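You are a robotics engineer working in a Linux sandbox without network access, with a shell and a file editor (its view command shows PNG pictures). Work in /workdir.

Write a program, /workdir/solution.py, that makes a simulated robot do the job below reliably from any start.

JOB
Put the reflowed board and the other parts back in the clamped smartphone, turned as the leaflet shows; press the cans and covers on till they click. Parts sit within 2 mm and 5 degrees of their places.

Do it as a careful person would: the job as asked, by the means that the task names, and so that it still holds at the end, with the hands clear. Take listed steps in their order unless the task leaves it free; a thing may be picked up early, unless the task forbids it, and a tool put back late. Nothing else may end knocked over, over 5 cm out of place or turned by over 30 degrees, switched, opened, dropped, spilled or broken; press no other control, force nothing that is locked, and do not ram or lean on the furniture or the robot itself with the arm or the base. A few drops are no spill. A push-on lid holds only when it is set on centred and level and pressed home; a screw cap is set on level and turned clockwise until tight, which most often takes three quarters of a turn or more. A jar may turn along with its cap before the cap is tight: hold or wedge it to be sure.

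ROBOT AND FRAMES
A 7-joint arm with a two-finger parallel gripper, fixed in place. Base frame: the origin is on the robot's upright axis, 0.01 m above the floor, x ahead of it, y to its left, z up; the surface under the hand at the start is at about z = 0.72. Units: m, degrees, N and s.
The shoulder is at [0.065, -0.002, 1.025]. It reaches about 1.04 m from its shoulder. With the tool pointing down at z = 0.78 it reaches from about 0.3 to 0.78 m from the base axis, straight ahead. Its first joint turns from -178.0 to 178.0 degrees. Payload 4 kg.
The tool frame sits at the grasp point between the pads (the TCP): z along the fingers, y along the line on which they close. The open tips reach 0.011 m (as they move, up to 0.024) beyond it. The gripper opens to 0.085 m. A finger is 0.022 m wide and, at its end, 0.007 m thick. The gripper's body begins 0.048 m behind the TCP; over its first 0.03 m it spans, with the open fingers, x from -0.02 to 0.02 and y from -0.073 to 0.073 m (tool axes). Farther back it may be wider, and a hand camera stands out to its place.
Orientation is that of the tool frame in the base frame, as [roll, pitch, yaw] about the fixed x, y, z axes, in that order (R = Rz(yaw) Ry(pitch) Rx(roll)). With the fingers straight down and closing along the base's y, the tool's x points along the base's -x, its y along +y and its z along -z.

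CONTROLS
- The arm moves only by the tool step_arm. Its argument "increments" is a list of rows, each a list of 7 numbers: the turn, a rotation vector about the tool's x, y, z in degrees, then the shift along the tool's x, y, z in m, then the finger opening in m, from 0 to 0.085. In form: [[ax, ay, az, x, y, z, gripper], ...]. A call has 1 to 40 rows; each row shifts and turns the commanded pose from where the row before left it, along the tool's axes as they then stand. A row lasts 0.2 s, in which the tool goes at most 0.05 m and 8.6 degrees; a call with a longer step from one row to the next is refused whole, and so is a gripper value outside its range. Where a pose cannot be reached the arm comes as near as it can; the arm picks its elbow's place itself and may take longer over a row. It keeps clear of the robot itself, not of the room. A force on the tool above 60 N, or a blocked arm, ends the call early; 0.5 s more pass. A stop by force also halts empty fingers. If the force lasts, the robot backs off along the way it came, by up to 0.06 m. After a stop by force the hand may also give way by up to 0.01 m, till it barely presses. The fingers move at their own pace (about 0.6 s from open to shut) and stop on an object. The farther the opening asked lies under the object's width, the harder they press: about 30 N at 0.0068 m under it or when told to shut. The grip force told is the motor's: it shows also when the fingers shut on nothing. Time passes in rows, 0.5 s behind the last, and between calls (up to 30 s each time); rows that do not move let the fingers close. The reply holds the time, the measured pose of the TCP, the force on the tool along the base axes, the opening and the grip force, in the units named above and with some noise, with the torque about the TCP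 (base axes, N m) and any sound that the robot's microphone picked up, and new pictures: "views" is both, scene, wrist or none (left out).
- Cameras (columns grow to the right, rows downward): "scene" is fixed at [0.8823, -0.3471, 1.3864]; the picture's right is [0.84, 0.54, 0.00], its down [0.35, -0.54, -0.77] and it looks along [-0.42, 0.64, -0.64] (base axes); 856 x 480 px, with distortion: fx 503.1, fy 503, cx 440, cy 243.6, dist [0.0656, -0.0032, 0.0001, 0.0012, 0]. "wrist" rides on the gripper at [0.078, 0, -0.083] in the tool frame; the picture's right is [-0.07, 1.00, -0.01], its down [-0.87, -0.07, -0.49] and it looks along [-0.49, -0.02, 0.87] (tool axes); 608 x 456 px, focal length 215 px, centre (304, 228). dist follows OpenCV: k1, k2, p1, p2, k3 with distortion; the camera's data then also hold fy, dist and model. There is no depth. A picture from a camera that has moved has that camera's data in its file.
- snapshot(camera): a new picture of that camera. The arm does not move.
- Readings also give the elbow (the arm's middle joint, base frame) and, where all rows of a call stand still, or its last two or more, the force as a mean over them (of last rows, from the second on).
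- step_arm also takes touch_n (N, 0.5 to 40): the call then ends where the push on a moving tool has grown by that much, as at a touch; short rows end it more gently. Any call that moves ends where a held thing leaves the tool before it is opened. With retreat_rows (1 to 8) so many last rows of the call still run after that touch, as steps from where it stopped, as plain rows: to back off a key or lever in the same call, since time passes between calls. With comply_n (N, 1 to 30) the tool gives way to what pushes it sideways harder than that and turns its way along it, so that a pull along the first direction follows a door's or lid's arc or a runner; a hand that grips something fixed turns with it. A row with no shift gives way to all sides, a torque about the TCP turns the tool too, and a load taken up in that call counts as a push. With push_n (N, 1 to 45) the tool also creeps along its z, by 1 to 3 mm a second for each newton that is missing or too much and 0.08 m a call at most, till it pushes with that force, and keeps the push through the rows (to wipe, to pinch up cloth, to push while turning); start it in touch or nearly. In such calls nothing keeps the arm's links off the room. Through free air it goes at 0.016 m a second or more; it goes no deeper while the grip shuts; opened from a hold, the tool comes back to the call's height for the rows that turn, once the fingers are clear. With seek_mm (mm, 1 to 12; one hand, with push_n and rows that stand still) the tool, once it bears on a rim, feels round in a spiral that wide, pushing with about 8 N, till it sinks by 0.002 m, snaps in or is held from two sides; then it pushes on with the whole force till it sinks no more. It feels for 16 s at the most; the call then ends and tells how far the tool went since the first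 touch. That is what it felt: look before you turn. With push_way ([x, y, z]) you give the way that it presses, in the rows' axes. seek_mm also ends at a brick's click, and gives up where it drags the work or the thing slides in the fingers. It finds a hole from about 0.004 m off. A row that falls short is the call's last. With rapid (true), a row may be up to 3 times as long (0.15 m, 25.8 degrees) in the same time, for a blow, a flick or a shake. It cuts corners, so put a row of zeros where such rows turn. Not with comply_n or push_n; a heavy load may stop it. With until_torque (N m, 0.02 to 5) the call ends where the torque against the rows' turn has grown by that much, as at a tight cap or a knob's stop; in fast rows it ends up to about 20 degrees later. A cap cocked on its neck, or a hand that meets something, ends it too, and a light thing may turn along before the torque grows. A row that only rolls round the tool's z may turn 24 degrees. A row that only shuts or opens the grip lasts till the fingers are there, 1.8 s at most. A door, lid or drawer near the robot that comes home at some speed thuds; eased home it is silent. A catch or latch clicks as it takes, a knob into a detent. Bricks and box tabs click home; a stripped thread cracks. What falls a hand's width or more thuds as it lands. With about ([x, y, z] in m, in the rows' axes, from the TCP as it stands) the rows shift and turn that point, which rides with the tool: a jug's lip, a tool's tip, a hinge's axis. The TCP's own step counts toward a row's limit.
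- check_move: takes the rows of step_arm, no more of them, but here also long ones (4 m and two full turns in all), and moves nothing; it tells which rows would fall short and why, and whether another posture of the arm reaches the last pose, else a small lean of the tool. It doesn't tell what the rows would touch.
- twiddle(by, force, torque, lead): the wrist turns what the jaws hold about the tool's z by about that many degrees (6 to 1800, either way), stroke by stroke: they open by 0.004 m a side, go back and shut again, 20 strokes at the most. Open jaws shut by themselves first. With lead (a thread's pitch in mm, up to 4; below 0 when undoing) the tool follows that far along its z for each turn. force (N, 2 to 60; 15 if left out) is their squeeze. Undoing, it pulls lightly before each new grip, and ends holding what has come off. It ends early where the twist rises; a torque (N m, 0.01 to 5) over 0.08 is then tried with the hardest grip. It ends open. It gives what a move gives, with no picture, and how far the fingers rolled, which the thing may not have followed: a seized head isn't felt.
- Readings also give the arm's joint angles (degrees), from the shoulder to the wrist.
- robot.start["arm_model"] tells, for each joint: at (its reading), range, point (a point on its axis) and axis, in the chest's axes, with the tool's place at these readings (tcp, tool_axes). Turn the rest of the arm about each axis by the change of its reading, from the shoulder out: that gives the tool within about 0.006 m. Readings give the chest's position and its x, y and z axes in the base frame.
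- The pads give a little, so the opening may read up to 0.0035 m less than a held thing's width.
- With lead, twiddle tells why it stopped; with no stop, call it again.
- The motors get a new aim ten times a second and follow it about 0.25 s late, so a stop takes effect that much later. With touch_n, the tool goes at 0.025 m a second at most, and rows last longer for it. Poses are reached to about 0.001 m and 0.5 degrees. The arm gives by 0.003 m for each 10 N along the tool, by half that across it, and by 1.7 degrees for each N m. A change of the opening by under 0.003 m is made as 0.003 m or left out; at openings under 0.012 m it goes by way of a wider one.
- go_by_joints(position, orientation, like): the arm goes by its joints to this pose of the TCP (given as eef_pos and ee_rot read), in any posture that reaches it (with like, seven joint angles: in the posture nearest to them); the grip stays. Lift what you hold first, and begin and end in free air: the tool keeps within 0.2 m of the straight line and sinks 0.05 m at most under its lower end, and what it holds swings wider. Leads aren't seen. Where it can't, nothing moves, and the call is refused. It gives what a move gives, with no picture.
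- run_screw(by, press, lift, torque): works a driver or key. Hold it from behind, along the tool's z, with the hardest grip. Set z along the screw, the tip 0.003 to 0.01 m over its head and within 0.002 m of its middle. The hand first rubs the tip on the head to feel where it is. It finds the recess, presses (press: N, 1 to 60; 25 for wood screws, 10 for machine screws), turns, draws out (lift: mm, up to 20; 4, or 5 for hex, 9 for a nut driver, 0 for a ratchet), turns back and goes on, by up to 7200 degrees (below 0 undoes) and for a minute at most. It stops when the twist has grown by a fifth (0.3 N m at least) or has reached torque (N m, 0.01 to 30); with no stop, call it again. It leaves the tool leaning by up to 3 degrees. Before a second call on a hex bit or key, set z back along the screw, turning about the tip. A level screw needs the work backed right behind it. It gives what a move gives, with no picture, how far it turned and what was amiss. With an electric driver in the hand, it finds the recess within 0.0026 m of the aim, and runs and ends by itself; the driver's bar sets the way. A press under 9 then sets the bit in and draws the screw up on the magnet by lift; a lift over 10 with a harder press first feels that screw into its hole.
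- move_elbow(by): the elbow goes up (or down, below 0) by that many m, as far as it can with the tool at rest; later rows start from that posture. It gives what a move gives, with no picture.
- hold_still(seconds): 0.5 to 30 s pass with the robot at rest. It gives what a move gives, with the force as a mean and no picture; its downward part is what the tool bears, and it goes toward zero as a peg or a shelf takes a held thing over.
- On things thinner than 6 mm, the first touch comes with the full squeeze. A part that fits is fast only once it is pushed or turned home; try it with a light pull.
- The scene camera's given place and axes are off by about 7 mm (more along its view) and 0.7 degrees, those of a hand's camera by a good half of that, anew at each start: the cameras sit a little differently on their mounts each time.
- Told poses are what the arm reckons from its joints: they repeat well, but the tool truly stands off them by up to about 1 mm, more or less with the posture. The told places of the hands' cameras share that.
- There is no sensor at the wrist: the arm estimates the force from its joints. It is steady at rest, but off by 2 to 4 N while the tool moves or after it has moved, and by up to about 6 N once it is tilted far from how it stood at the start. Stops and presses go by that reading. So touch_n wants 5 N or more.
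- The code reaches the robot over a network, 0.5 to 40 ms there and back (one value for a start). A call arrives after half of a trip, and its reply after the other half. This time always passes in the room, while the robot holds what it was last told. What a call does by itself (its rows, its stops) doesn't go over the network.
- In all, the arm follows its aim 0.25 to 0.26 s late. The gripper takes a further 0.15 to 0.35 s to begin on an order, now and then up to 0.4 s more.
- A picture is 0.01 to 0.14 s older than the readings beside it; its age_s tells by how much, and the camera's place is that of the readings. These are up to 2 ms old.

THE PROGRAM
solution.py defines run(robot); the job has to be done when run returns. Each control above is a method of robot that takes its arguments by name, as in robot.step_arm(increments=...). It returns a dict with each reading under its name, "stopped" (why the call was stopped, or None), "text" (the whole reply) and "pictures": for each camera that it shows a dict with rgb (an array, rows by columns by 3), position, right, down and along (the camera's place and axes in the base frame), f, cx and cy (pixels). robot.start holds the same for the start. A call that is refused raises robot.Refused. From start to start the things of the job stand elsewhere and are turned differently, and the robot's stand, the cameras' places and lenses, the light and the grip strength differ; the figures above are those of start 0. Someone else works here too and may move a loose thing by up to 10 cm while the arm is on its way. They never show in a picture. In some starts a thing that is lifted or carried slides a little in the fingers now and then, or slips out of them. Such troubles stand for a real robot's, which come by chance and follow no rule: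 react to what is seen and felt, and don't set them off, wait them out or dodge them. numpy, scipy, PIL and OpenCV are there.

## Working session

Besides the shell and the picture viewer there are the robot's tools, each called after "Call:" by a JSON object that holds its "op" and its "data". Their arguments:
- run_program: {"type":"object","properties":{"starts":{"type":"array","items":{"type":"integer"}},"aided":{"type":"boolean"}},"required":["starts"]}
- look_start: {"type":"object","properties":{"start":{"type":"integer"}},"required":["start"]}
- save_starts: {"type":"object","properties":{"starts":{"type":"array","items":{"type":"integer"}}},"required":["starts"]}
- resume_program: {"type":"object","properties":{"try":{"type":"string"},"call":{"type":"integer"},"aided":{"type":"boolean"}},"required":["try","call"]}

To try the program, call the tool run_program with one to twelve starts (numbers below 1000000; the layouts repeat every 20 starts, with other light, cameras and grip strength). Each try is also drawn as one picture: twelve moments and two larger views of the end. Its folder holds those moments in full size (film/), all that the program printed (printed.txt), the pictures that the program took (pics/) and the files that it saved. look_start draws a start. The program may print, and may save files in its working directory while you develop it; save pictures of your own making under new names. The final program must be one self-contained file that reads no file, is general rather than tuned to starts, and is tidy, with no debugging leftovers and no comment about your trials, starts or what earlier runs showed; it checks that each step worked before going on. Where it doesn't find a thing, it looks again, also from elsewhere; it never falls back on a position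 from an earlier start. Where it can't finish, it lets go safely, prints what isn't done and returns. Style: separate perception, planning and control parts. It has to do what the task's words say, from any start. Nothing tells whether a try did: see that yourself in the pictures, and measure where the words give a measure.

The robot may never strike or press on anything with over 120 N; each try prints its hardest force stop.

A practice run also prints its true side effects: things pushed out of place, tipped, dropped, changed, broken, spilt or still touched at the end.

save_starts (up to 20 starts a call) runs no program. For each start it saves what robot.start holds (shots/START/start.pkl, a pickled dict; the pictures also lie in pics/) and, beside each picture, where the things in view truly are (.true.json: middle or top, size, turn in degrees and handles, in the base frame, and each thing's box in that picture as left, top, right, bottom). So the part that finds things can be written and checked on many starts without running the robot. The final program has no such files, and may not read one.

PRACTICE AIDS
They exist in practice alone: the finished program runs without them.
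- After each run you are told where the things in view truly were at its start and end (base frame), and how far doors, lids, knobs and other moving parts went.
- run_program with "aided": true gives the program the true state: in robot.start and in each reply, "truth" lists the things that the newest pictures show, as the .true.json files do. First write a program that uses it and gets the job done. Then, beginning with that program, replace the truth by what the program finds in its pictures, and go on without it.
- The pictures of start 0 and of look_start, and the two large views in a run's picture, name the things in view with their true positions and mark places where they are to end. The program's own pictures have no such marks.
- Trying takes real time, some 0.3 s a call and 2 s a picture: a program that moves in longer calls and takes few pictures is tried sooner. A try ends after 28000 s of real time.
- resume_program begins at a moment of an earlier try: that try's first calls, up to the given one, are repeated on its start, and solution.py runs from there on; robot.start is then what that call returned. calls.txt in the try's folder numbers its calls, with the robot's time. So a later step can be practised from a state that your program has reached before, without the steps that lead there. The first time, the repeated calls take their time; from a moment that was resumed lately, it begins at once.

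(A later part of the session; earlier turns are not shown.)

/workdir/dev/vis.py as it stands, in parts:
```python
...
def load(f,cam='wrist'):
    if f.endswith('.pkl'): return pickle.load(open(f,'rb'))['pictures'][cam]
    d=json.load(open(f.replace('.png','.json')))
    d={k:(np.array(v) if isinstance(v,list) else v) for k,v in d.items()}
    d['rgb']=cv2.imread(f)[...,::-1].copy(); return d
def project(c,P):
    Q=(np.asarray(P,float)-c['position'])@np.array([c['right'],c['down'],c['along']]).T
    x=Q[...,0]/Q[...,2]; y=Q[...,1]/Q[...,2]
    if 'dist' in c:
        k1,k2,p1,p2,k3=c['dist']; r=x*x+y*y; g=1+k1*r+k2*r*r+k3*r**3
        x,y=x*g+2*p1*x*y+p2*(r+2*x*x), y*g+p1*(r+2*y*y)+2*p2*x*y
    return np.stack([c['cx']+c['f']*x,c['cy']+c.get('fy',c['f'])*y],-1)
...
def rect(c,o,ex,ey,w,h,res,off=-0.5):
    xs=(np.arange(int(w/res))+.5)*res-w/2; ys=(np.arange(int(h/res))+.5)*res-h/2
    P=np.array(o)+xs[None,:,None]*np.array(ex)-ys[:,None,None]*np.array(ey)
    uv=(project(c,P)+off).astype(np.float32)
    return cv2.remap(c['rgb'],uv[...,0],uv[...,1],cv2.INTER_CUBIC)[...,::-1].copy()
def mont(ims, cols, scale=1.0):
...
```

```bash
cd /workdir; cat runs/006_start1/printed.txt | cut -c1-250
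```

```text
time: 3.0
eef_pos: [0.5501, 0.0898, 0.9499]
ee_rot: [-179.9, 0.1, 150.1]
force: [-1.6, 0.1, 0.0]
wrist_torque: [-0.08, -0.25, -0.02]
finger_gap: 0.0851
grasp_force: 0.0
joint angles: [7.4, 30.4, -4.6, 84.0, 2.7, 65.7, 137.6]
elbow: [0.2711, 0.0221, 1.388]
chest position: [-0.0, -0.0001, 1.0246]
chest axes: [[1.0, 0.0, 0.0], [0.0, 1.0, 0.0], [0.0, 0.0, 1.0]]
go [0.619 0.313 0.781] err [27.3  2.7  0.4] [-2.000e-02 -4.700e-01  3.021e+01] F [-0.5, 1.4, -0.1] gap 0.0851 0.1 t 76.3 None None
go [0.5926 0.3855 0.781 ] err [ 51.  -69.7  -0.1] [ -0.35  -0.8  108.29] F [0.2, 1.8, -0.1] gap 0.0851 0.0 t 78.1 None None
go [0.679 0.417 0.781] err [ -36.9 -101.4   -0.2] [   1.11    0.24 -152.56] F [-0.4, 2.0, 0.6] gap 0.0851 0.1 t 79.9 None None
go [0.621 0.437 0.781] err [  22.4 -121.5   -0.5] [   1.27    0.34 -152.52] F [-0.6, 1.8, 0.5] gap 0.0851 0.0 t 81.8 None None
go [0.5346 0.4055 0.781 ] err [171.4 -22.7   2.1] [   1.3     0.47 -152.98] F [-1.9, 0.5, -0.9] gap 0.0851 0.0 t 85.8 None None
go [0.561 0.333 0.781] err [106.5  85.4   1.5] [   1.26    0.55 -177.65] F [-3.6, 1.0, -0.9] gap 0.0851 0.0 t 89.4 None None
go [0.6334 0.3426 0.781 ] err [32.2 76.   2. ] [ -0.63  -1.4  107.95] F [-1.4, 0.2, -1.5] gap 0.0851 0.1 t 90.9 None None
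go [0.6304 0.2476 0.781 ] err [ 36.4 171.3   1.4] [ -0.63  -1.4  107.95] F [-2.2, 0.7, -1.2] gap 0.0851 0.0 t 92.3 None None
go [0.558 0.238 0.781] err [140.7 114.9   1.7] [ -0.5   -1.48 107.37] F [-2.1, 2.1, -0.4] gap 0.0851 0.0 t 95.5 None None
go [0.5316 0.3105 0.781 ] err [104.8  -4.2  -0.2] [ -0.57  -1.63 107.73] F [-0.3, 0.8, -0.8] gap 0.0851 0.0 t 99.1 None None
go [0.618 0.342 0.781] err [ 12.9 -30.6  -0.4] [   1.96    0.78 -161.29] F [0.3, 1.1, 0.0] gap 0.0851 0.1 t 101.0 None None
go [0.565 0.342 0.781] err [ 67.1 -30.6  -0.2] [   2.14    0.86 -161.25] F [-0.5, 1.8, 0.3] gap 0.0851 0.0 t 102.6 None None
go [0.4786 0.3105 0.781 ] err [224.6  58.9   2.6] [   2.2     0.89 -161.05] F [-2.5, 0.1, 0.0] gap 0.0851 0.0 t 106.6 None None
go [0.505 0.238 0.781] err [159.4 179.8   2.1] [   2.15    1.65 -176.73] F [-1.1, -1.0, -1.2] gap 0.0851 0.0 t 109.8 None None
go [0.5774 0.2476 0.781 ] err [ 87.  170.2   2.2] [ -0.63  -1.99 108.2 ] F [-1.1, -1.0, -1.1] gap 0.0851 0.1 t 111.2 None None
go [0.5804 0.3476 0.781 ] err [-11.8  41.1   0. ] [ -0.72  -2.12 108.05] F [-0.4, 1.4, -1.4] gap 0.0851 0.0 t 113.2 None None
go [0.508 0.338 0.781] err [ 92.9 -14.3  -0.4] [ -0.58  -1.87 108.4 ] F [-3.5, 1.8, -0.7] gap 0.0851 0.0 t 116.6 None None
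go [0.4816 0.4105 0.781 ] err [  58.3 -135.    -2.9] [ -0.68  -1.85 108.11] F [0.2, 1.4, 0.4] gap 0.0851 0.0 t 120.0 None None
go [0.568 0.442 0.781] err [-84.2 -93.9  -2.4] [ -0.64  -1.69 108.2 ] F [0.3, -1.5, -1.0] gap 0.0851 0.1 t 123.9 None None
go [0.503 0.406 0.781] err [  34.8 -108.5   -2.3] [ -0.23  -1.74 108.31] F [-0.5, -0.1, -0.6] gap 0.0851 0.0 t 125.5 None None
go [0.4166 0.3745 0.781 ] err [ 177.6 -148.5   -3. ] [ -0.54  -2.05 108.41] F [-0.6, 2.7, 0.2] gap 0.0851 0.1 t 129.3 None None
go [0.443 0.302 0.781] err [ 2.126e+02 -2.870e+01 -1.000e-01] [ -0.58  -1.87 108.3 ] F [-2.8, 2.3, 0.6] gap 0.0851 0.0 t 132.7 None None
go [0.5154 0.3116 0.781 ] err [108.5  26.9   0.5] [ -0.65  -1.88 108.1 ] F [-1.1, -1.0, -0.6] gap 0.0851 0.1 t 136.1 None None
go [0.5174 0.2346 0.781 ] err [145.5 119.2   1. ] [ -0.55  -1.86 108.24] F [-1.7, 1.1, -0.4] gap 0.0851 0.0 t 138.0 None None
go [0.445 0.225 0.781] err [249.8  62.4   1.7] [ -0.72  -2.14 107.78] F [-2.5, 1.9, 0.2] gap 0.0851 0.1 t 141.3 None None
go [0.4186 0.2975 0.781 ] err [215.3 -57.6  -1.6] [ -0.76  -1.91 108.15] F [0.4, 1.7, -0.5] gap 0.0851 0.0 t 144.7 None None
go [0.505 0.329 0.781] err [ 71.9 -17.1  -2. ] [ -0.87  -2.03 108.11] F [0.4, -2.1, -0.8] gap 0.0851 0.1 t 148.5 None None
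go [0.47 0.27 0.83] err [172.1  26.8   0.3] [ -0.87  -2.05 108.4 ] F [0.1, 1.2, -1.0] gap 0.0851 0.1 t 150.5 None None
go [ 0.5  -0.03  0.83] err [219.3 359.2   2.4] [ -0.73  -2.37 108.01] F [-2.2, -0.7, 0.3] gap 0.0851 0.0 t 152.6 None None
go [0.534 0.02  0.788] err [180.7 310.6  41.8] [-26.61 -13.63 105.74] F [-1.2, 0.6, 1.8] gap 0.0851 0.1 t 153.4 None None
go [ 0.4476 -0.0115  0.788 ] err [267.4 339.7  42.5] [ -5.71 -25.52   9.6 ] F [-0.4, 0.5, -0.6] gap 0.0851 0.2 t 155.2 None None
go [ 0.474 -0.084  0.788] err [240. 408.  43.] [ 11.92 -25.03 -65.57] F [0.0, 1.7, -0.4] gap 0.0851 0.0 t 156.9 None None
go [ 0.5464 -0.0744  0.788 ] err [167.4 394.1  43.3] [  30.21  -15.87 -135.19] F [-0.6, 0.7, -0.5] gap 0.0851 0.0 t 158.6 None None
go [ 0.6174 -0.0714  0.788 ] err [ 50.4 340.4  23.4] [  30.5   -15.86 -135.17] F [-0.3, 0.9, 0.9] gap 0.0851 0.1 t 160.8 None None
go [ 0.545 -0.081  0.788] err [165.2 406.4  41.6] [  30.29  -16.01 -135.12] F [-2.0, -0.3, -0.2] gap 0.0851 0.1 t 164.1 None None
go [ 0.5186 -0.0085  0.788 ] err [253.2 298.1  73.4] [  29.79  -15.75 -135.28] F [-4.3, 1.6, 1.4] gap 0.0851 0.1 t 170.8 None None
go [0.605 0.023 0.788] err [125.9 186.3  59. ] [  29.96  -16.28 -134.89] F [-2.6, 1.8, 1.7] gap 0.0851 0.1 t 175.7 None None
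go [0.705 0.028 0.788] err [-38.3 109.7  32.1] [  30.11  -16.19 -134.85] F [-1.5, 2.4, 0.2] gap 0.0851 0.0 t 177.7 None None
go [ 0.6186 -0.0035  0.788 ] err [ 88.4 221.6  46.2] [  29.96  -16.4  -134.75] F [-3.7, 1.6, 0.1] gap 0.0851 0.1 t 181.8 None None
go [ 0.645 -0.076  0.788] err [  1.5 329.3  14.2] [  30.03  -16.27 -135.12] F [-1.1, 0.7, -0.8] gap 0.0851 0.1 t 185.2 None None
go [ 0.7174 -0.0664  0.788 ] err [-114.   264.1   -3.8] [  30.    -15.92 -134.78] F [-0.7, 1.0, -0.5] gap 0.0851 0.1 t 188.4 None None
go [ 0.5295 -0.3504  0.781 ] err [ 49.8 862.3 -16.3] [  28.76  -21.4  -134.36] F [0.6, -32.8, 35.6] gap 0.0857 1.5 t 191.6 None None
go [ 0.4599 -0.3284  0.781 ] err [148.5 841.4  -8.1] [  17.25  -26.38 -131.86] F [-1.5, 1.9, 1.7] gap 0.0851 0.1 t 195.1 stopped in row 10: the arm was blocked (hand on something outside); the commanded pose is now the measured one None
go [ 0.4666 -0.2516  0.781 ] err [175.7 720.5  14.8] [  12.52  -27.78 -114.45] F [-2.5, 2.7, 0.3] gap 0.0851 0.1 t 198.8 None None
go [ 0.5581 -0.2596  0.781 ] err [ 84.2 726.7  16.1] [-10.71 -23.36 -16.61] F [-2.9, 2.0, -0.3] gap 0.0851 0.0 t 200.2 None None
go [ 0.5041 -0.0648  0.8155] err [139.4 577.6 -24. ] [ 17.18 -35.61 -62.46] F [-2.5, 3.5, 1.0] gap 0.0851 0.0 t 203.1 stopped in row 5: the arm was blocked (hand on something outside); the commanded pose is now the measured one None
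go [0.45 0.13 0.85] err [202.5 393.1 -49.4] [  40.33  -24.31 -125.91] F [-2.5, 2.3, 0.4] gap 0.0851 0.0 t 204.1 stopped in row 3: the arm was blocked; the commanded pose is now the measured one None
go [0.45  0.13  0.815] err [205.5 392.  -19.6] [ 18.61 -35.48 -66.94] F [-2.4, 3.0, 0.5] gap 0.0851 0.1 t 205.2 None None
go [0.45 0.13 0.78] err [205.6 392.   15.8] [ -6.41 -37.19   5.3 ] F [-2.4, 3.0, 0.6] gap 0.0851 0.0 t 205.9 None None
go [0.45  0.13  0.772] err [209.2 392.6  15.8] [ -6.41 -37.19   5.3 ] F [-3.5, 3.1, 1.5] gap 0.0851 0.1 t 206.6 None None
go [0.45 0.13 0.74] err [215.7 393.9  35.4] [ -5.6  -36.91   6.42] F [-3.2, 0.5, 3.1] gap 0.0851 0.0 t 212.4 stopped in row 23: the force on the tool changed by as much as was asked; the commanded pose now lies on the row's line, as far along as the 
0.085 
[0.6657, 0.5239, 0.7753] [-2.8, 0.8, 3.8] 0.0851
go [0.45  0.13  0.772] err [-2.2  0.7  0.7] [-0.17 -0.1  -0.2 ] F [-0.4, 0.6, 1.0] gap 0.0851 0.1 t 216.5 None None
   up [0.4478 0.1307 0.7727]
go [0.45  0.13  0.772] err [-2.1  0.8  0.7] [-0.26 -0.15 -0.2 ] F [-0.5, 0.7, 1.0] gap 0.07 0.1 t 217.8 None None
go [0.45 0.13 0.74] err [-1.1  0.4 14.5] [-0.17 -0.1  -0.2 ] F [-0.9, 0.3, 2.8] gap 0.0704 0.4 t 223.7 stopped in row 23: the force on the tool changed by as much as was asked; the commanded pose now lies on the row's line, as far along as the tool g
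0.07 
[0.4489, 0.1304, 0.7545] [-0.7, 0.3, 2.9] 0.0704
   up [0.4493 0.1306 0.7718]
go [0.45 0.13 0.74] err [ 0.1 -0.1 18.2] [-0.17 -0.1  -0.2 ] F [-0.5, 0.3, 2.6] gap 0.0553 0.0 t 230.7 stopped in row 16: the force on the tool changed by as much as was asked; the commanded pose now lies on the row's line, as far along as the tool g
0.055 
[0.4501, 0.13, 0.7582] [-0.4, 0.4, 2.5] 0.0553
   up [0.4494 0.1308 0.7723]
go [0.45 0.13 0.74] err [-0.1  0.3 20.6] [0.12 0.19 0.3 ] F [-1.0, 0.0, 1.7] gap 0.0403 0.1 t 237.8 stopped in row 15: the force on the tool changed by as much as was asked; the commanded pose now lies on the row's line, as far along as the tool got 
0.04 
[0.4501, 0.1305, 0.7606] [-0.7, 0.1, 1.2] 0.0403
   up [0.4493 0.1299 0.7719]
go [0.45 0.13 0.74] err [-0.8  0.  22.1] [-0.41  0.11 -0.2 ] F [0.0, 0.4, 2.0] gap 0.0252 0.2 t 244.2 stopped in row 12: the force on the tool changed by as much as was asked; the commanded pose now lies on the row's line, as far along as the tool go
0.025 
[0.4493, 0.1301, 0.7621] [-0.1, 0.5, 2.1] 0.0252
   up [0.4504 0.1295 0.772 ]
go [0.45 0.13 0.74] err [ 0.1 -0.3 22.3] [ 0.14 -0.04  0.1 ] F [-1.5, 0.5, 1.9] gap 0.0151 0.1 t 250.9 stopped in row 13: the force on the tool changed by as much as was asked; the commanded pose now lies on the row's line, as far along as the tool g
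0.015 
[0.4502, 0.1299, 0.7623] [-1.3, 0.7, 1.6] 0.0151
   up [0.4507 0.13   0.7721]
go [0.45 0.13 0.74] err [-0.2 -0.9 22.5] [-0.1   0.17 -0.  ] F [-0.6, 0.7, 2.2] gap 0.0065 0.0 t 257.3 stopped in row 12: the force on the tool changed by as much as was asked; the commanded pose now lies on the row's line, as far along as the tool g
0.007 
[0.45, 0.1292, 0.7625] [-0.5, 0.8, 2.3] 0.0065
   up [0.4496 0.1307 0.7716]
go [0.45 0.13 0.74] err [-0.4  0.7 22.1] [ 0.24 -0.21  0.  ] F [-1.6, 0.6, 2.0] gap 0.0 25.2 t 263.6 stopped in row 11: the force on the tool changed by as much as was asked; the commanded pose now lies on the row's line, as far along as the tool got
0.0 time: 263.6
eef_pos: [0.4496, 0.1307, 0.7621]
ee_rot: [179.9, 0.3, -150.0]
force: [-1.6, 0.6, 2.0]
wrist_torque: [-0.04, -0.34, 0.14]
finger_gap: 0.0
grasp_force: 25.2
joint angles: [64.7, 79.9, 91.9, 115.3, -80.4, 87.5, -99.4]
elbow: [0.248, 0.3709, 1.092]
joints allow a turn about the tool's z of: [70.0, -360.0]
chest position: [-0.0, 0.0001, 1.0247]
chest axes: [[1.0, 0.0, 0.0], [0.0, 1.0, 0.0], [0.0, 0.0, 1.0]]
stops so far: 4, the hardest at 60 N
stopped in row 11: the force on the tool changed by as much as was asked; the commanded pose now lies on the row's line, as far along as the tool got
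[0.4496, 0.1307, 0.7621] [-1.5, 0.5, 1.9] 0.0
   up [0.4503 0.1295 0.7724]
```

```bash
cd /workdir
python3 - <<'E'
import json,pickle,numpy as np
for s in range(20):
    T={}
    for c in ['scene','wrist']:
        for t in json.load(open(f'shots/{s}/pics/000_{c}.true.json'))['things']:
            T[t['name']]=t
    d=pickle.load(open(f'shots/{s}/start.pkl','rb'))
    r={n:np.hypot(t['centre'][0]-0.06,t['centre'][1]) for n,t in T.items() if n not in('leaflet','blue parts board')}
    o=sorted(r,key=r.get,reverse=True)
    print(s,[(n[:10],round(float(r[n]),3)) for n in o[:4]],round(r[o[-1]],3),[(n,t['tilt']) for n,t in T.items() if t['tilt']], T['phone battery']['size'])
m=d['arm_model']; P=np.array(m['point']); print(np.linalg.norm(P[3]-P[1]),np.linalg.norm(P[5]-P[3]),np.linalg.norm(m['tcp']-P[5]))
import sys; sys.path.insert(0,'dev')
from vis import *
cv2.imwrite('tmp/a.png',mont([load(f'runs/006_start1/slot{k}.pkl')['rgb'][:330,:,::-1] for k in range(6)],2,1.6))
E
```

```text
0 [('back cover', 0.712), ('phone batt', 0.707), ('small shie', 0.655), ('large shie', 0.642)] 0.445 [('back cover', 5)] [0.06, 0.068, 0.005]
1 [('small shie', 0.71), ('large shie', 0.676), ('reflowed m', 0.649), ('audio jack', 0.633)] 0.445 [] [0.055, 0.062, 0.004]
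2 [('phone batt', 0.687), ('board cove', 0.597), ('reflowed m', 0.556), ('small shie', 0.55)] 0.363 [] [0.058, 0.066, 0.005]
3 [('phone batt', 0.684), ('small shie', 0.664), ('large shie', 0.646), ('reflowed m', 0.634)] 0.445 [('back cover', 4)] [0.059, 0.067, 0.005]
4 [('back cover', 0.622), ('small shie', 0.548), ('phone batt', 0.548), ('large shie', 0.524)] 0.344 [('back cover', 3)] [0.052, 0.059, 0.004]
5 [('phone batt', 0.751), ('back cover', 0.736), ('small shie', 0.706), ('large shie', 0.701)] 0.527 [('back cover', 4)] [0.054, 0.062, 0.004]
6 [('reflowed m', 0.688), ('large shie', 0.685), ('small shie', 0.684), ('phone batt', 0.668)] 0.498 [('card tray', 2)] [0.055, 0.063, 0.005]
7 [('back cover', 0.709), ('phone batt', 0.67), ('board cove', 0.588), ('small shie', 0.52)] 0.33 [('back cover', 4)] [0.058, 0.066, 0.005]
8 [('phone batt', 0.592), ('small shie', 0.558), ('large shie', 0.551), ('reflowed m', 0.548)] 0.379 [] [0.054, 0.062, 0.004]
9 [('small shie', 0.721), ('large shie', 0.696), ('reflowed m', 0.674), ('phone batt', 0.672)] 0.48 [('back cover', 6)] [0.058, 0.067, 0.005]
10 [('small shie', 0.732), ('large shie', 0.691), ('reflowed m', 0.661), ('earpiece', 0.658)] 0.464 [('back cover', 3)] [0.059, 0.067, 0.005]
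11 [('phone batt', 0.627), ('small shie', 0.606), ('large shie', 0.561), ('earpiece', 0.538)] 0.374 [('back cover', 4)] [0.059, 0.068, 0.005]
12 [('small shie', 0.698), ('large shie', 0.694), ('reflowed m', 0.693), ('phone batt', 0.661)] 0.495 [] [0.06, 0.069, 0.005]
13 [('back cover', 0.788), ('phone batt', 0.684), ('reflowed m', 0.667), ('large shie', 0.649)] 0.466 [('back cover', 2)] [0.057, 0.065, 0.005]
14 [('phone batt', 0.727), ('small shie', 0.673), ('board cove', 0.652), ('large shie', 0.64)] 0.467 [('back cover', 3)] [0.052, 0.06, 0.004]
15 [('small shie', 0.74), ('large shie', 0.688), ('wide camer', 0.675), ('reflowed m', 0.642)] 0.433 [('back cover', 5)] [0.057, 0.066, 0.005]
16 [('back cover', 0.773), ('phone batt', 0.726), ('small shie', 0.645), ('board cove', 0.638)] 0.435 [('back cover', 3)] [0.056, 0.064, 0.005]
17 [('phone batt', 0.713), ('reflowed m', 0.68), ('large shie', 0.667), ('small shie', 0.663)] 0.479 [] [0.057, 0.066, 0.005]
18 [('phone batt', 0.713), ('small shie', 0.678), ('large shie', 0.664), ('reflowed m', 0.656)] 0.475 [] [0.058, 0.066, 0.005]
19 [('phone batt', 0.689), ('small shie', 0.663), ('large shie', 0.647), ('reflowed m', 0.636)] 0.441 [] [0.06, 0.068, 0.005]
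0.42079839590949014 0.31444123457333006 0.30950027463638863
```

View /workdir/tmp/a.png

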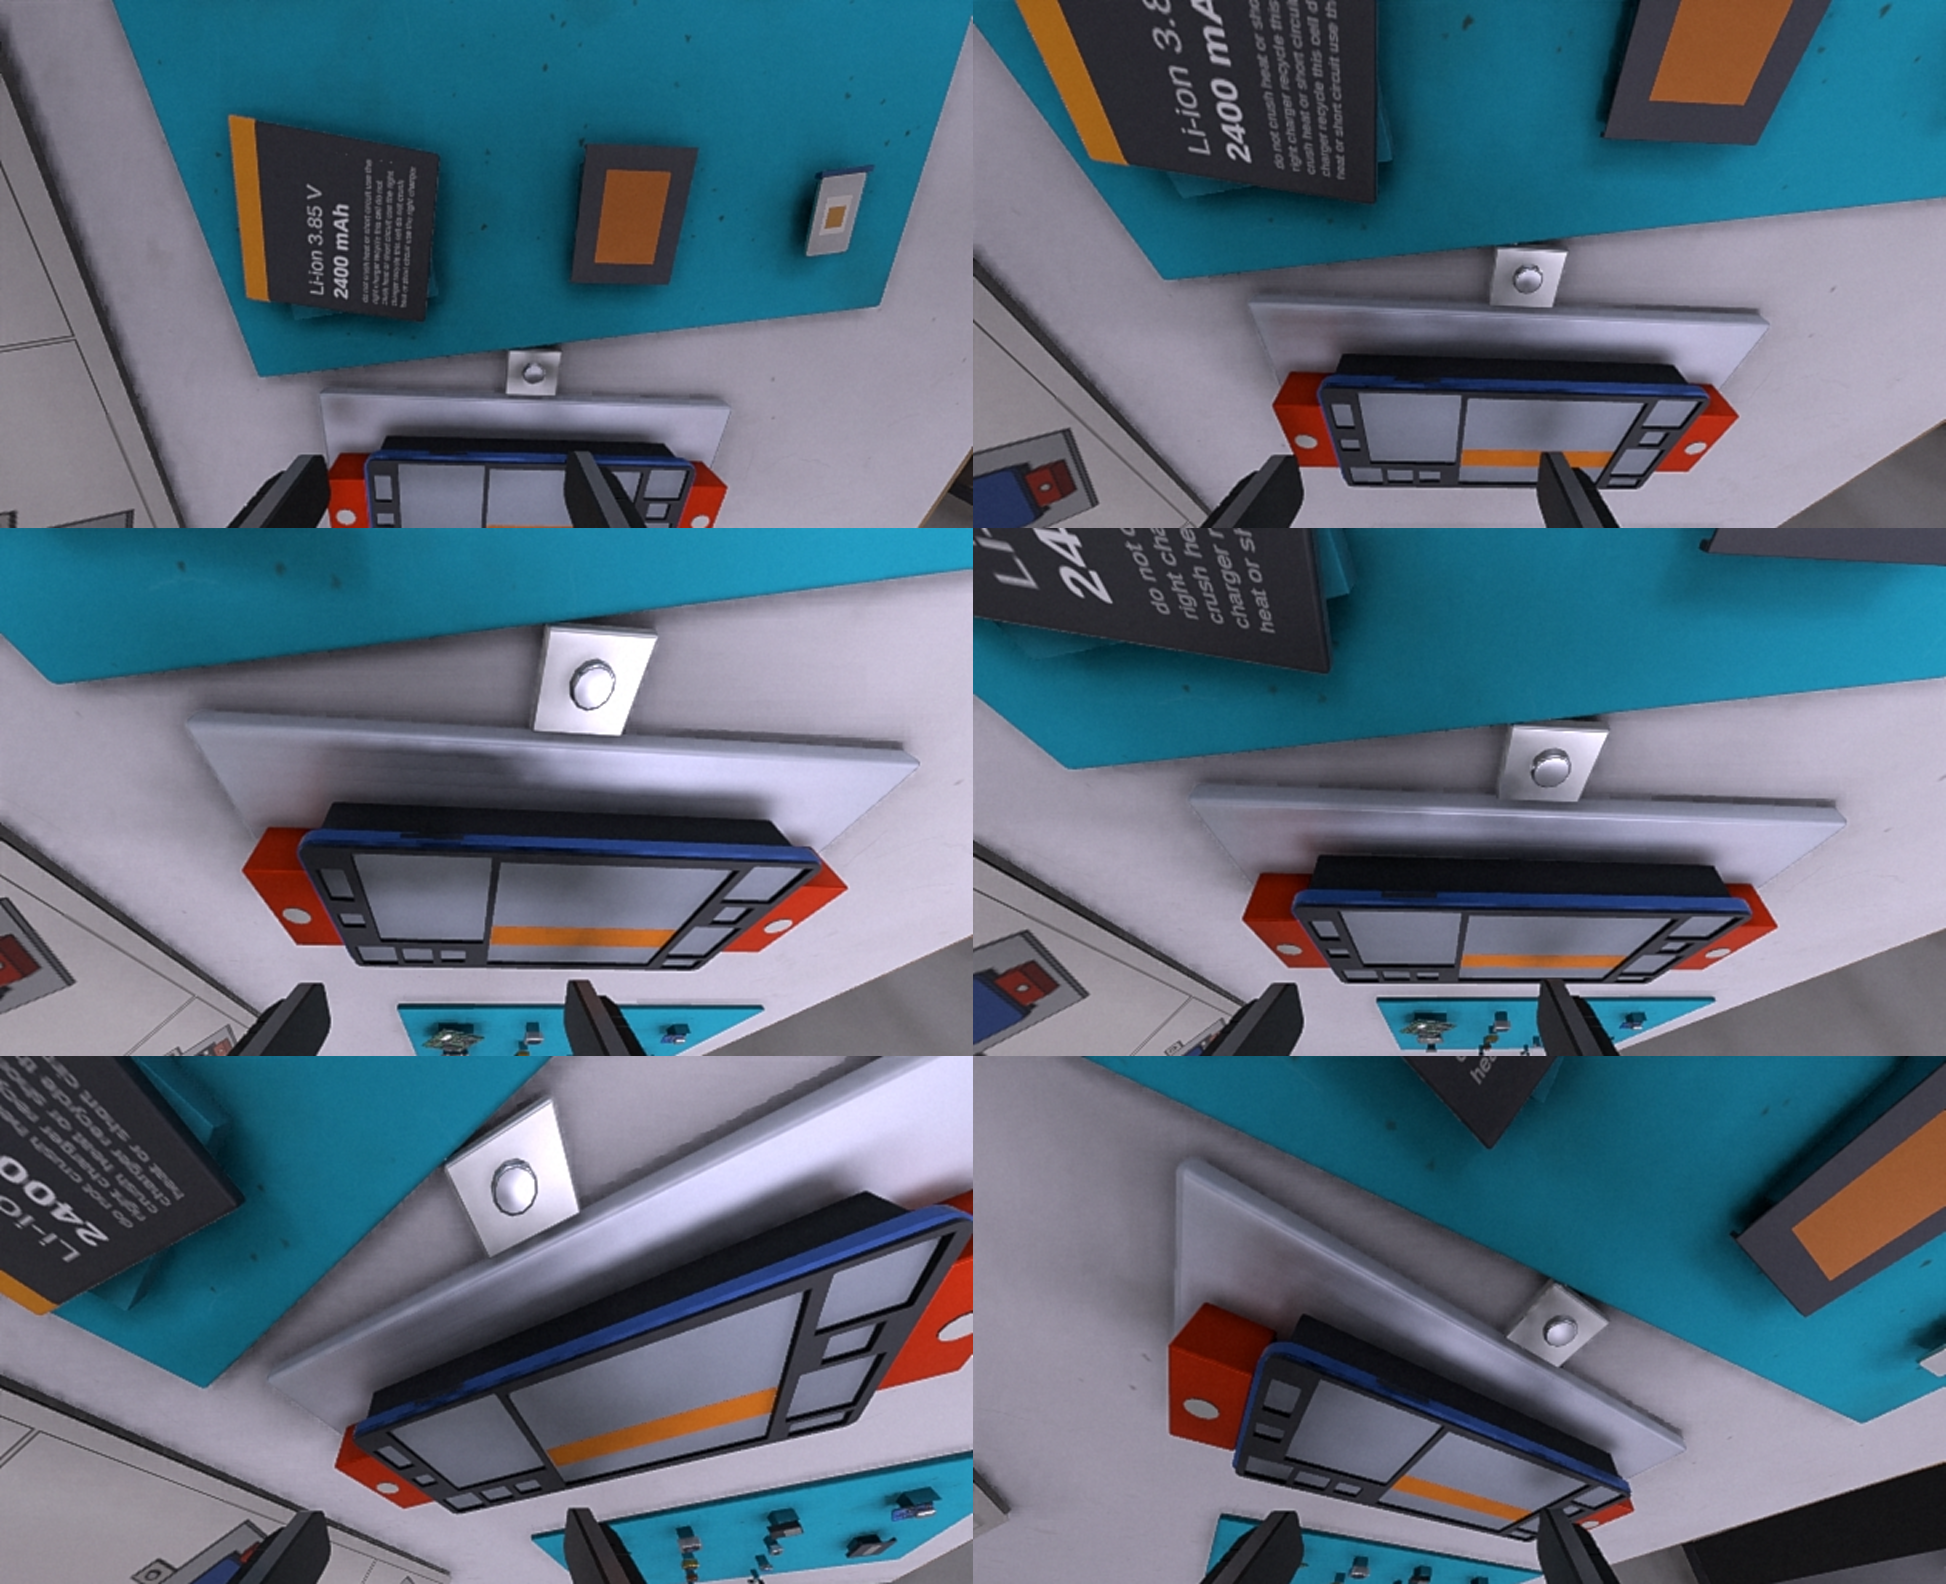

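```bash
cd /workdir
python3 - <<'E'
import sys; sys.path.insert(0,'dev')
from vis import *
a=np.radians(-2.3); ey=np.array([np.cos(a),np.sin(a),0]); ex=np.array([np.sin(a),-np.cos(a),0])
ims=[]
for n in ['ph_c90','ph_t30','ph_b180']:
    c=load(f'runs/006_start1/{n}.pkl')
    im=rect(c,[0.604,0.089,0.763],ex,ey,0.08,0.16,0.000125)
    ims.append(im)
cv2.imwrite('tmp/a.png',mont(ims,3))
E
```

```text
(no output)
```

View /workdir/tmp/a.png

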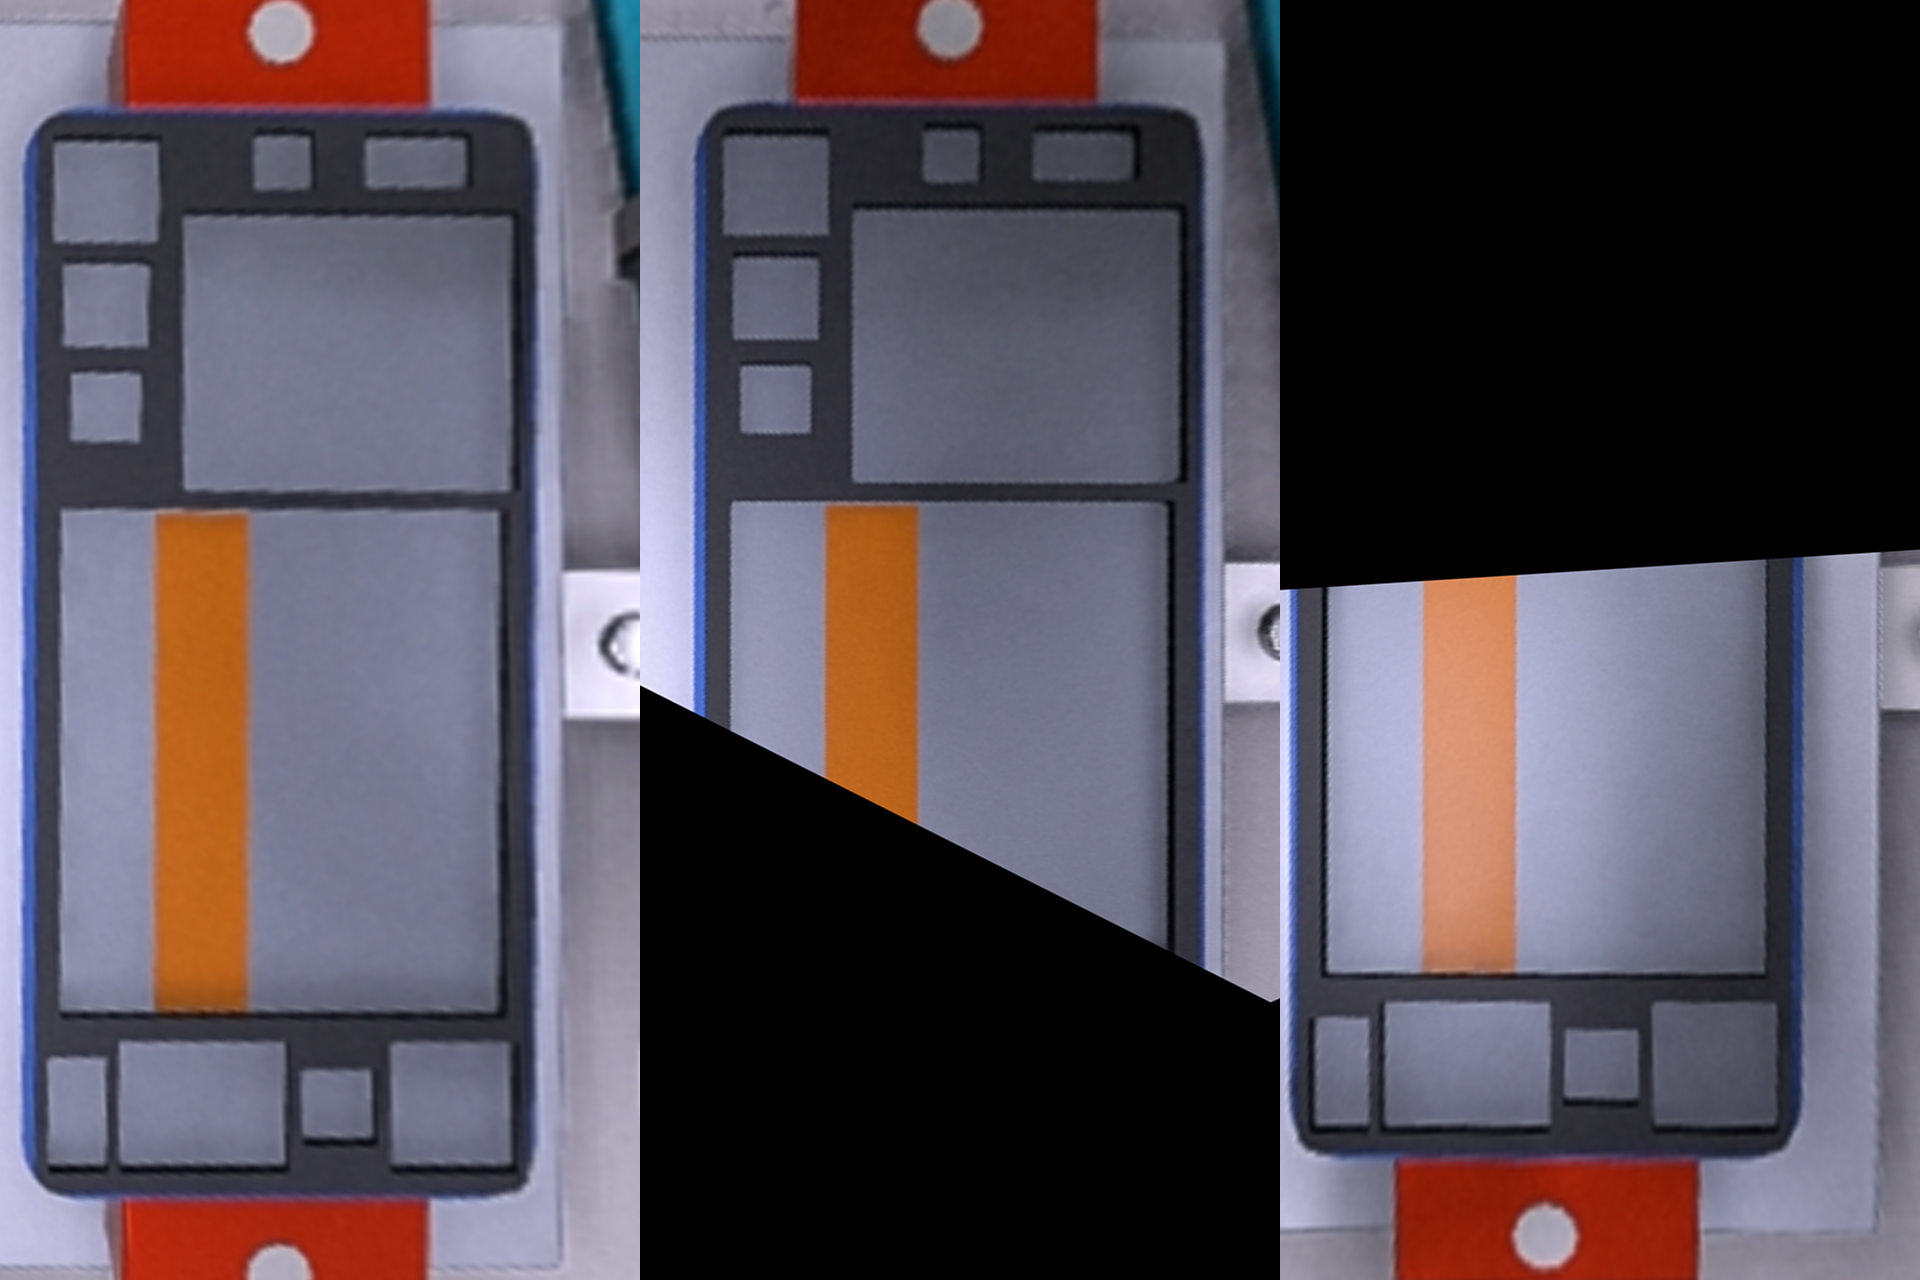

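```bash
cd /workdir; cat > dev/ba0.py <<'E'
import sys; sys.path.insert(0,'dev')
from vis import *
import glob
from scipy.spatial.transform import Rotation as Rot
from scipy.optimize import least_squares
from scipy.ndimage import map_coordinates
PK={'main':(53,160,135,243),'wide':(63,150,260,347),'macro':(71,143,370,442),'selfie':(254,313,131,190),'ear':(365,470,133,188),'board':(184,517,212,491),'batt':(61,504,511,1014),'jack':(48,107,1056,1170),'port':(120,288,1042,1170),'coin':(302,375,1069,1142),'spk':(391,516,1042,1170)}
names=list(PK)
G0=np.array([[(a-282)/8,(b-282)/8,(654-d)/8,(654-c)/8,1.8] for a,b,c,d in PK.values()])
def run(files,ph0,free_view=0.3,G0=G0):
    V=[load(f) for f in files]
    for c in V:
        c['R']=Rot.from_matrix(np.array([c['right'],c['down'],c['along']]).T).as_matrix(); c['g']=c['rgb'].astype(float)@[0.3,0.5,0.2]; c['p']=c['position']*1000
    nV=len(V)
    x=np.concatenate([np.zeros(6),ph0,[0,0],[0],G0.ravel(),np.zeros(nV*3),[0]])
    def un(x): return x[:6],x[6:12],x[12],x[13:68].reshape(11,5),x[68:-1].reshape(-1,3)
    def proj(x,k,L):
        he,ph,df,G,dv=un(x); c=V[k]
        Rp=Rot.from_euler('zxy',ph[3:],degrees=True).as_matrix()
        W=L@Rp.T+ph[:3]
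        R=c['R']@Rot.from_rotvec(np.radians(he[3:])).as_matrix(); p=c['p']+c['R']@he[:3]+dv[k]
        Q=(W-p)@R
        return np.stack([c['cx']-.5+(c['f']+df)*Q[:,0]/Q[:,2],c['cy']-.5+(c['f']+df)*Q[:,1]/Q[:,2]],1),Rp.T@(p-ph[:3])
    def pts(G,S):
        i,e,t,far=S; L=np.zeros((len(i),3)); v=G[i,e]
        L[:,0]=np.where(e<2,v,t); L[:,1]=np.where(e<2,t,v); L[:,2]=-G[i,4]*far; return L
    for it,rng in enumerate([14,8,5,3,2,1.5,1.5]):
        obs=[]
        G=un(x)[3]
        for k,c in enumerate(V):
            _,cp=proj(x,k,np.zeros((1,3)))
            I=[];E=[];T=[];F=[]
            for i in range(11):
                if it<2 and names[i] not in('board','batt'): continue
                for e in range(4):
                    lo,hi=(G[i,2],G[i,3]) if e<2 else (G[i,0],G[i,1])
                    sg=1 if e%2==0 else -1
                    far=(cp[e//2]-G[i,e])*sg>0
                    for t in np.arange(lo+1.8,hi-1.7,1.0 if hi-lo<25 else 2.5):
                        if names[i]=='batt' and e>=2 and -19<t<-1: continue
                        I.append(i);E.append(e);T.append(t);F.append(far)
            S=[np.array(a) for a in (I,E,T,F)]
            L=pts(G,S); e=S[1]
            tang=np.where((e<2)[:,None],[0,1,0],[1,0,0]); inw=np.where((e<2)[:,None],[1,0,0],[0,1,0])*np.where(e%2==0,1,-1)[:,None]
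            u=proj(x,k,L)[0]; tt=proj(x,k,L+0.1*tang)[0]-u; n=np.stack([-tt[:,1],tt[:,0]],1); n/=np.linalg.norm(n,axis=1)[:,None]
            n*=np.sign(((proj(x,k,L+0.1*inw)[0]-u)*n).sum(1))[:,None]
            s=np.arange(-rng-1,rng+1.01,0.25)
            P=u[:,None]+n[:,None]*s[None,:,None]
            pr=map_coordinates(c['g'],[P[...,1],P[...,0]],order=3)
            d=pr[:,4:]-pr[:,:-4]; sd=s[2:-2]
            j=np.clip(d.argmax(1),1,d.shape[1]-2); r=np.arange(len(j))
            a,b,cc=d[r,j-1],d[r,j],d[r,j+1]
            off=sd[j]+0.25*np.clip(0.5*(a-cc)/(a-2*b+cc-1e-9),-1,1)
            ok=(b>20)&(abs(off)<rng)&(u[:,0]>5)&(u[:,0]<602)&(u[:,1]>5)&(u[:,1]<275)
            obs.append(([a[ok] for a in S],(u+n*off[:,None])[ok],n[ok]))
        def res(x):
            G=un(x)[3]
            out=[((proj(x,k,pts(G,S))[0]-m)*n).sum(1)+x[-1] for k,(S,m,n) in enumerate(obs)]
            w=10 if it<3 else 0.01
            return np.concatenate(out+[(G-G0).ravel()*w,un(x)[4].ravel()*(free_view if it>=3 else 10),x[10:12]*w,[x[12]*10,x[-1]*w]])
        sol=least_squares(res,x,loss='soft_l1',f_scale=0.2 if it>2 else 1,max_nfev=12); x=sol.x
        N=sum(len(o[1]) for o in obs); r=res(x)[:N]
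        print(it,N,np.median(abs(r)).round(3),r.std().round(3),x[:13].round(2),x[-1].round(2))
    he,ph,df,G,dv=un(x)
    for n,g in zip(names,G): print(f'{n:7s} c {(g[0]+g[1])/2:7.2f} {(g[2]+g[3])/2:7.2f} size {g[1]-g[0]:6.2f} {g[3]-g[2]:6.2f} depth {g[4]:.2f}')
    for f,d in zip(files,dv): print(f.split('/')[-1],d.round(2),end='; ')
    return x
if __name__=='__main__':
    x=run(sorted(glob.glob('runs/006_start1/ph_*.pkl')),[604,89,763,-92.3]); np.save('tmp/ba1.npy',x)
E
time python3 dev/ba0.py
```

```text
0 1532 0.124 3.064 [ 3.5100e+00  7.3000e-01  4.1000e-01 -1.6000e-01  2.0000e-02 -2.8000e-01
  6.0608e+02  9.2670e+01  7.6409e+02 -9.2150e+01  5.0000e-02 -0.0000e+00
 -2.0000e-02] -0.12
1 1678 0.1 0.208 [ 3.5800e+00  1.7600e+00 -7.1000e-01 -3.0000e-02 -0.0000e+00 -1.8000e-01
  6.0602e+02  9.2550e+01  7.6559e+02 -9.2220e+01  4.0000e-02  3.0000e-02
 -0.0000e+00] -0.06
2 4974 0.09 0.277 [ 3.5500e+00  1.6100e+00 -9.3000e-01 -5.0000e-02  3.0000e-02 -1.8000e-01
  6.0603e+02  9.2500e+01  7.6521e+02 -9.2170e+01  6.0000e-02  5.0000e-02
 -0.0000e+00] -0.21
3 4980 0.08 0.128 [ 3.4100e+00  1.8000e+00 -6.2000e-01 -2.0000e-02  8.0000e-02 -2.2000e-01
  6.0502e+02  9.1670e+01  7.6563e+02 -9.2170e+01  7.0000e-02  6.0000e-02
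  0.0000e+00] -0.14
4 4958 0.082 0.126 [ 3.4100e+00  1.8000e+00 -6.2000e-01 -2.0000e-02  8.0000e-02 -2.2000e-01
  6.0618e+02  9.2360e+01  7.6562e+02 -9.2170e+01  7.0000e-02  6.0000e-02
  0.0000e+00] -0.14
5 4986 0.082 0.127 [ 3.4100e+00  1.8000e+00 -6.2000e-01 -2.0000e-02  8.0000e-02 -2.2000e-01
  6.0601e+02  9.2440e+01  7.6562e+02 -9.2170e+01  7.0000e-02  6.0000e-02
  0.0000e+00] -0.14
6 4986 0.082 0.127 [ 3.4100e+00  1.8000e+00 -6.2000e-01 -2.0000e-02  8.0000e-02 -2.2000e-01
  6.0605e+02  9.2450e+01  7.6562e+02 -9.2170e+01  7.0000e-02  6.0000e-02
  0.0000e+00] -0.14
main    c  -21.86   57.58 size  13.19  13.19 depth 1.65
wide    c  -21.86   43.45 size  10.71  10.73 depth 1.63
macro   c  -21.84   30.77 size   8.77   8.78 depth 1.66
selfie  c    0.09   61.30 size   7.32   7.33 depth 1.67
ear     c   16.66   61.30 size  13.16   6.85 depth 1.65
board   c    8.36   37.60 size  41.45  34.62 depth 1.63
batt    c    0.09  -13.38 size  55.08  62.91 depth 1.63
jack    c  -25.25  -56.95 size   7.32  14.16 depth 1.59
port    c   -9.65  -55.99 size  21.00  16.13 depth 1.66
coin    c    7.11  -55.99 size   9.27   9.28 depth 1.67
spk     c   21.34  -55.98 size  15.60  16.10 depth 1.64
ph_b180.pkl [-0.09 -0.04 -0.  ]; ph_b270.pkl [-0.09 -0.14  0.06]; ph_b30.pkl [0.16 0.03 0.1 ]; ph_b90.pkl [-0.14 -0.06 -0.04]; ph_c150.pkl [0.02 0.1  0.16]; ph_c210.pkl [ 0.18  0.1  -0.19]; ph_c270.pkl [ 0.11  0.03 -0.01]; ph_c30.pkl [ 0.22 -0.29  0.17]; ph_c330.pkl [-0.29 -0.03 -0.12]; ph_c90.pkl [ 0.11 -0.09  0.07]; ph_t180.pkl [0.07 0.19 0.06]; ph_t270.pkl [-0.24  0.18 -0.37]; ph_t30.pkl [ 0.07 -0.03  0.1 ]; ph_t300.pkl [-0.16 -0.1  -0.08]; ph_t90.pkl [0.03 0.14 0.06]; 
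real	0m7.939s
user	0m13.742s
sys	0m0.204s
```

```bash
cd /workdir
python3 - <<'E'
import sys; sys.path.insert(0,'dev')
from vis import *
for n in ['ph_c30','ph_c90','ph_c150','ph_c210','ph_c270','ph_c330','ph_t300','ph_t180','ph_t30','ph_b30','ph_b270','board_300','board_200','board_120','board_45']:
    d=pickle.load(open(f'runs/006_start1/{n}.pkl','rb')); print(n,d['joint angles'],d['elbow'],d['force'])
ims=[]
for n in ['board_300','board_200','board_120','board_45']:
    c=load(f'runs/006_start1/{n}.pkl'); u,v=project(c,[0.648,0.274,0.753]).astype(int)
    ims.append(cv2.getRectSubPix(c['rgb'][...,::-1].copy(),(160,120),(float(u),float(v))))
for g in [40,15]:
    c=load(f'runs/006_start1/fing{g}.pkl'); ims.append(cv2.getRectSubPix(c['rgb'][...,::-1].copy(),(160,120),(280.,310.)))
cv2.imwrite('tmp/a.png',mont(ims,3,4))
E
```

```text
ph_c30 [4.9, 51.8, -3.4, 75.0, 3.5, 53.2, 141.0] [0.39, 0.023, 1.285] [-0.9, 0.5, 0.5]
ph_c90 [11.7, 48.1, 11.7, 84.1, -11.4, 49.1, 93.7] [0.3691, 0.058, 1.305] [-1.4, 1.3, -0.3]
ph_c150 [23.8, 46.7, 27.1, 92.1, -26.8, 47.7, 44.3] [0.3441, 0.1192, 1.3111] [-0.9, -0.3, 0.0]
ph_c210 [35.9, 51.0, 41.8, 91.1, -40.1, 53.8, -10.2] [0.331, 0.1879, 1.2869] [-0.8, -0.7, 0.6]
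ph_c270 [41.3, 59.6, 55.3, 82.3, -51.2, 65.2, -67.5] [0.34, 0.235, 1.2329] [-0.7, 0.2, 0.2]
ph_c330 [39.0, 66.2, 64.3, 74.6, -58.9, 74.0, -124.4] [0.367, 0.237, 1.189] [-1.1, 1.0, 0.2]
ph_t300 [32.9, 61.8, 53.8, 77.4, -67.2, 66.1, -87.0] [0.3781, 0.196, 1.2191] [-2.2, -0.2, -0.8]
ph_t180 [26.3, 60.5, 39.9, 68.4, -34.5, 78.6, 13.8] [0.3929, 0.157, 1.229] [-1.0, 0.4, -1.0]
ph_t30 [14.5, 51.7, 8.7, 77.6, 4.5, 39.3, 136.8] [0.382, 0.078, 1.2848] [-1.2, 1.6, 0.8]
ph_b30 [18.0, 43.3, 9.8, 98.1, 7.1, 27.8, 132.3] [0.3368, 0.0841, 1.3302] [-0.6, 1.3, -0.2]
ph_b270 [39.9, 56.2, 56.5, 96.6, -67.5, 68.3, -48.0] [0.3359, 0.22, 1.254] [-2.5, -0.4, -1.1]
board_300 [46.1, 65.8, 54.5, 74.5, -81.4, 61.6, -95.0] [0.3331, 0.272, 1.1929] [-2.3, 0.6, -1.0]
board_200 [31.8, 75.2, 44.6, 35.9, -54.8, 101.1, -27.1] [0.41, 0.2091, 1.128] [0.5, -1.1, -0.3]
board_120 [39.8, 77.7, 53.7, 32.8, -34.4, 99.5, 46.7] [0.382, 0.2579, 1.1103] [-0.1, -0.2, 1.1]
board_45 [49.5, 65.6, 44.0, 64.3, -19.3, 52.1, 115.9] [0.315, 0.288, 1.195] [-2.0, 1.6, -0.9]
```

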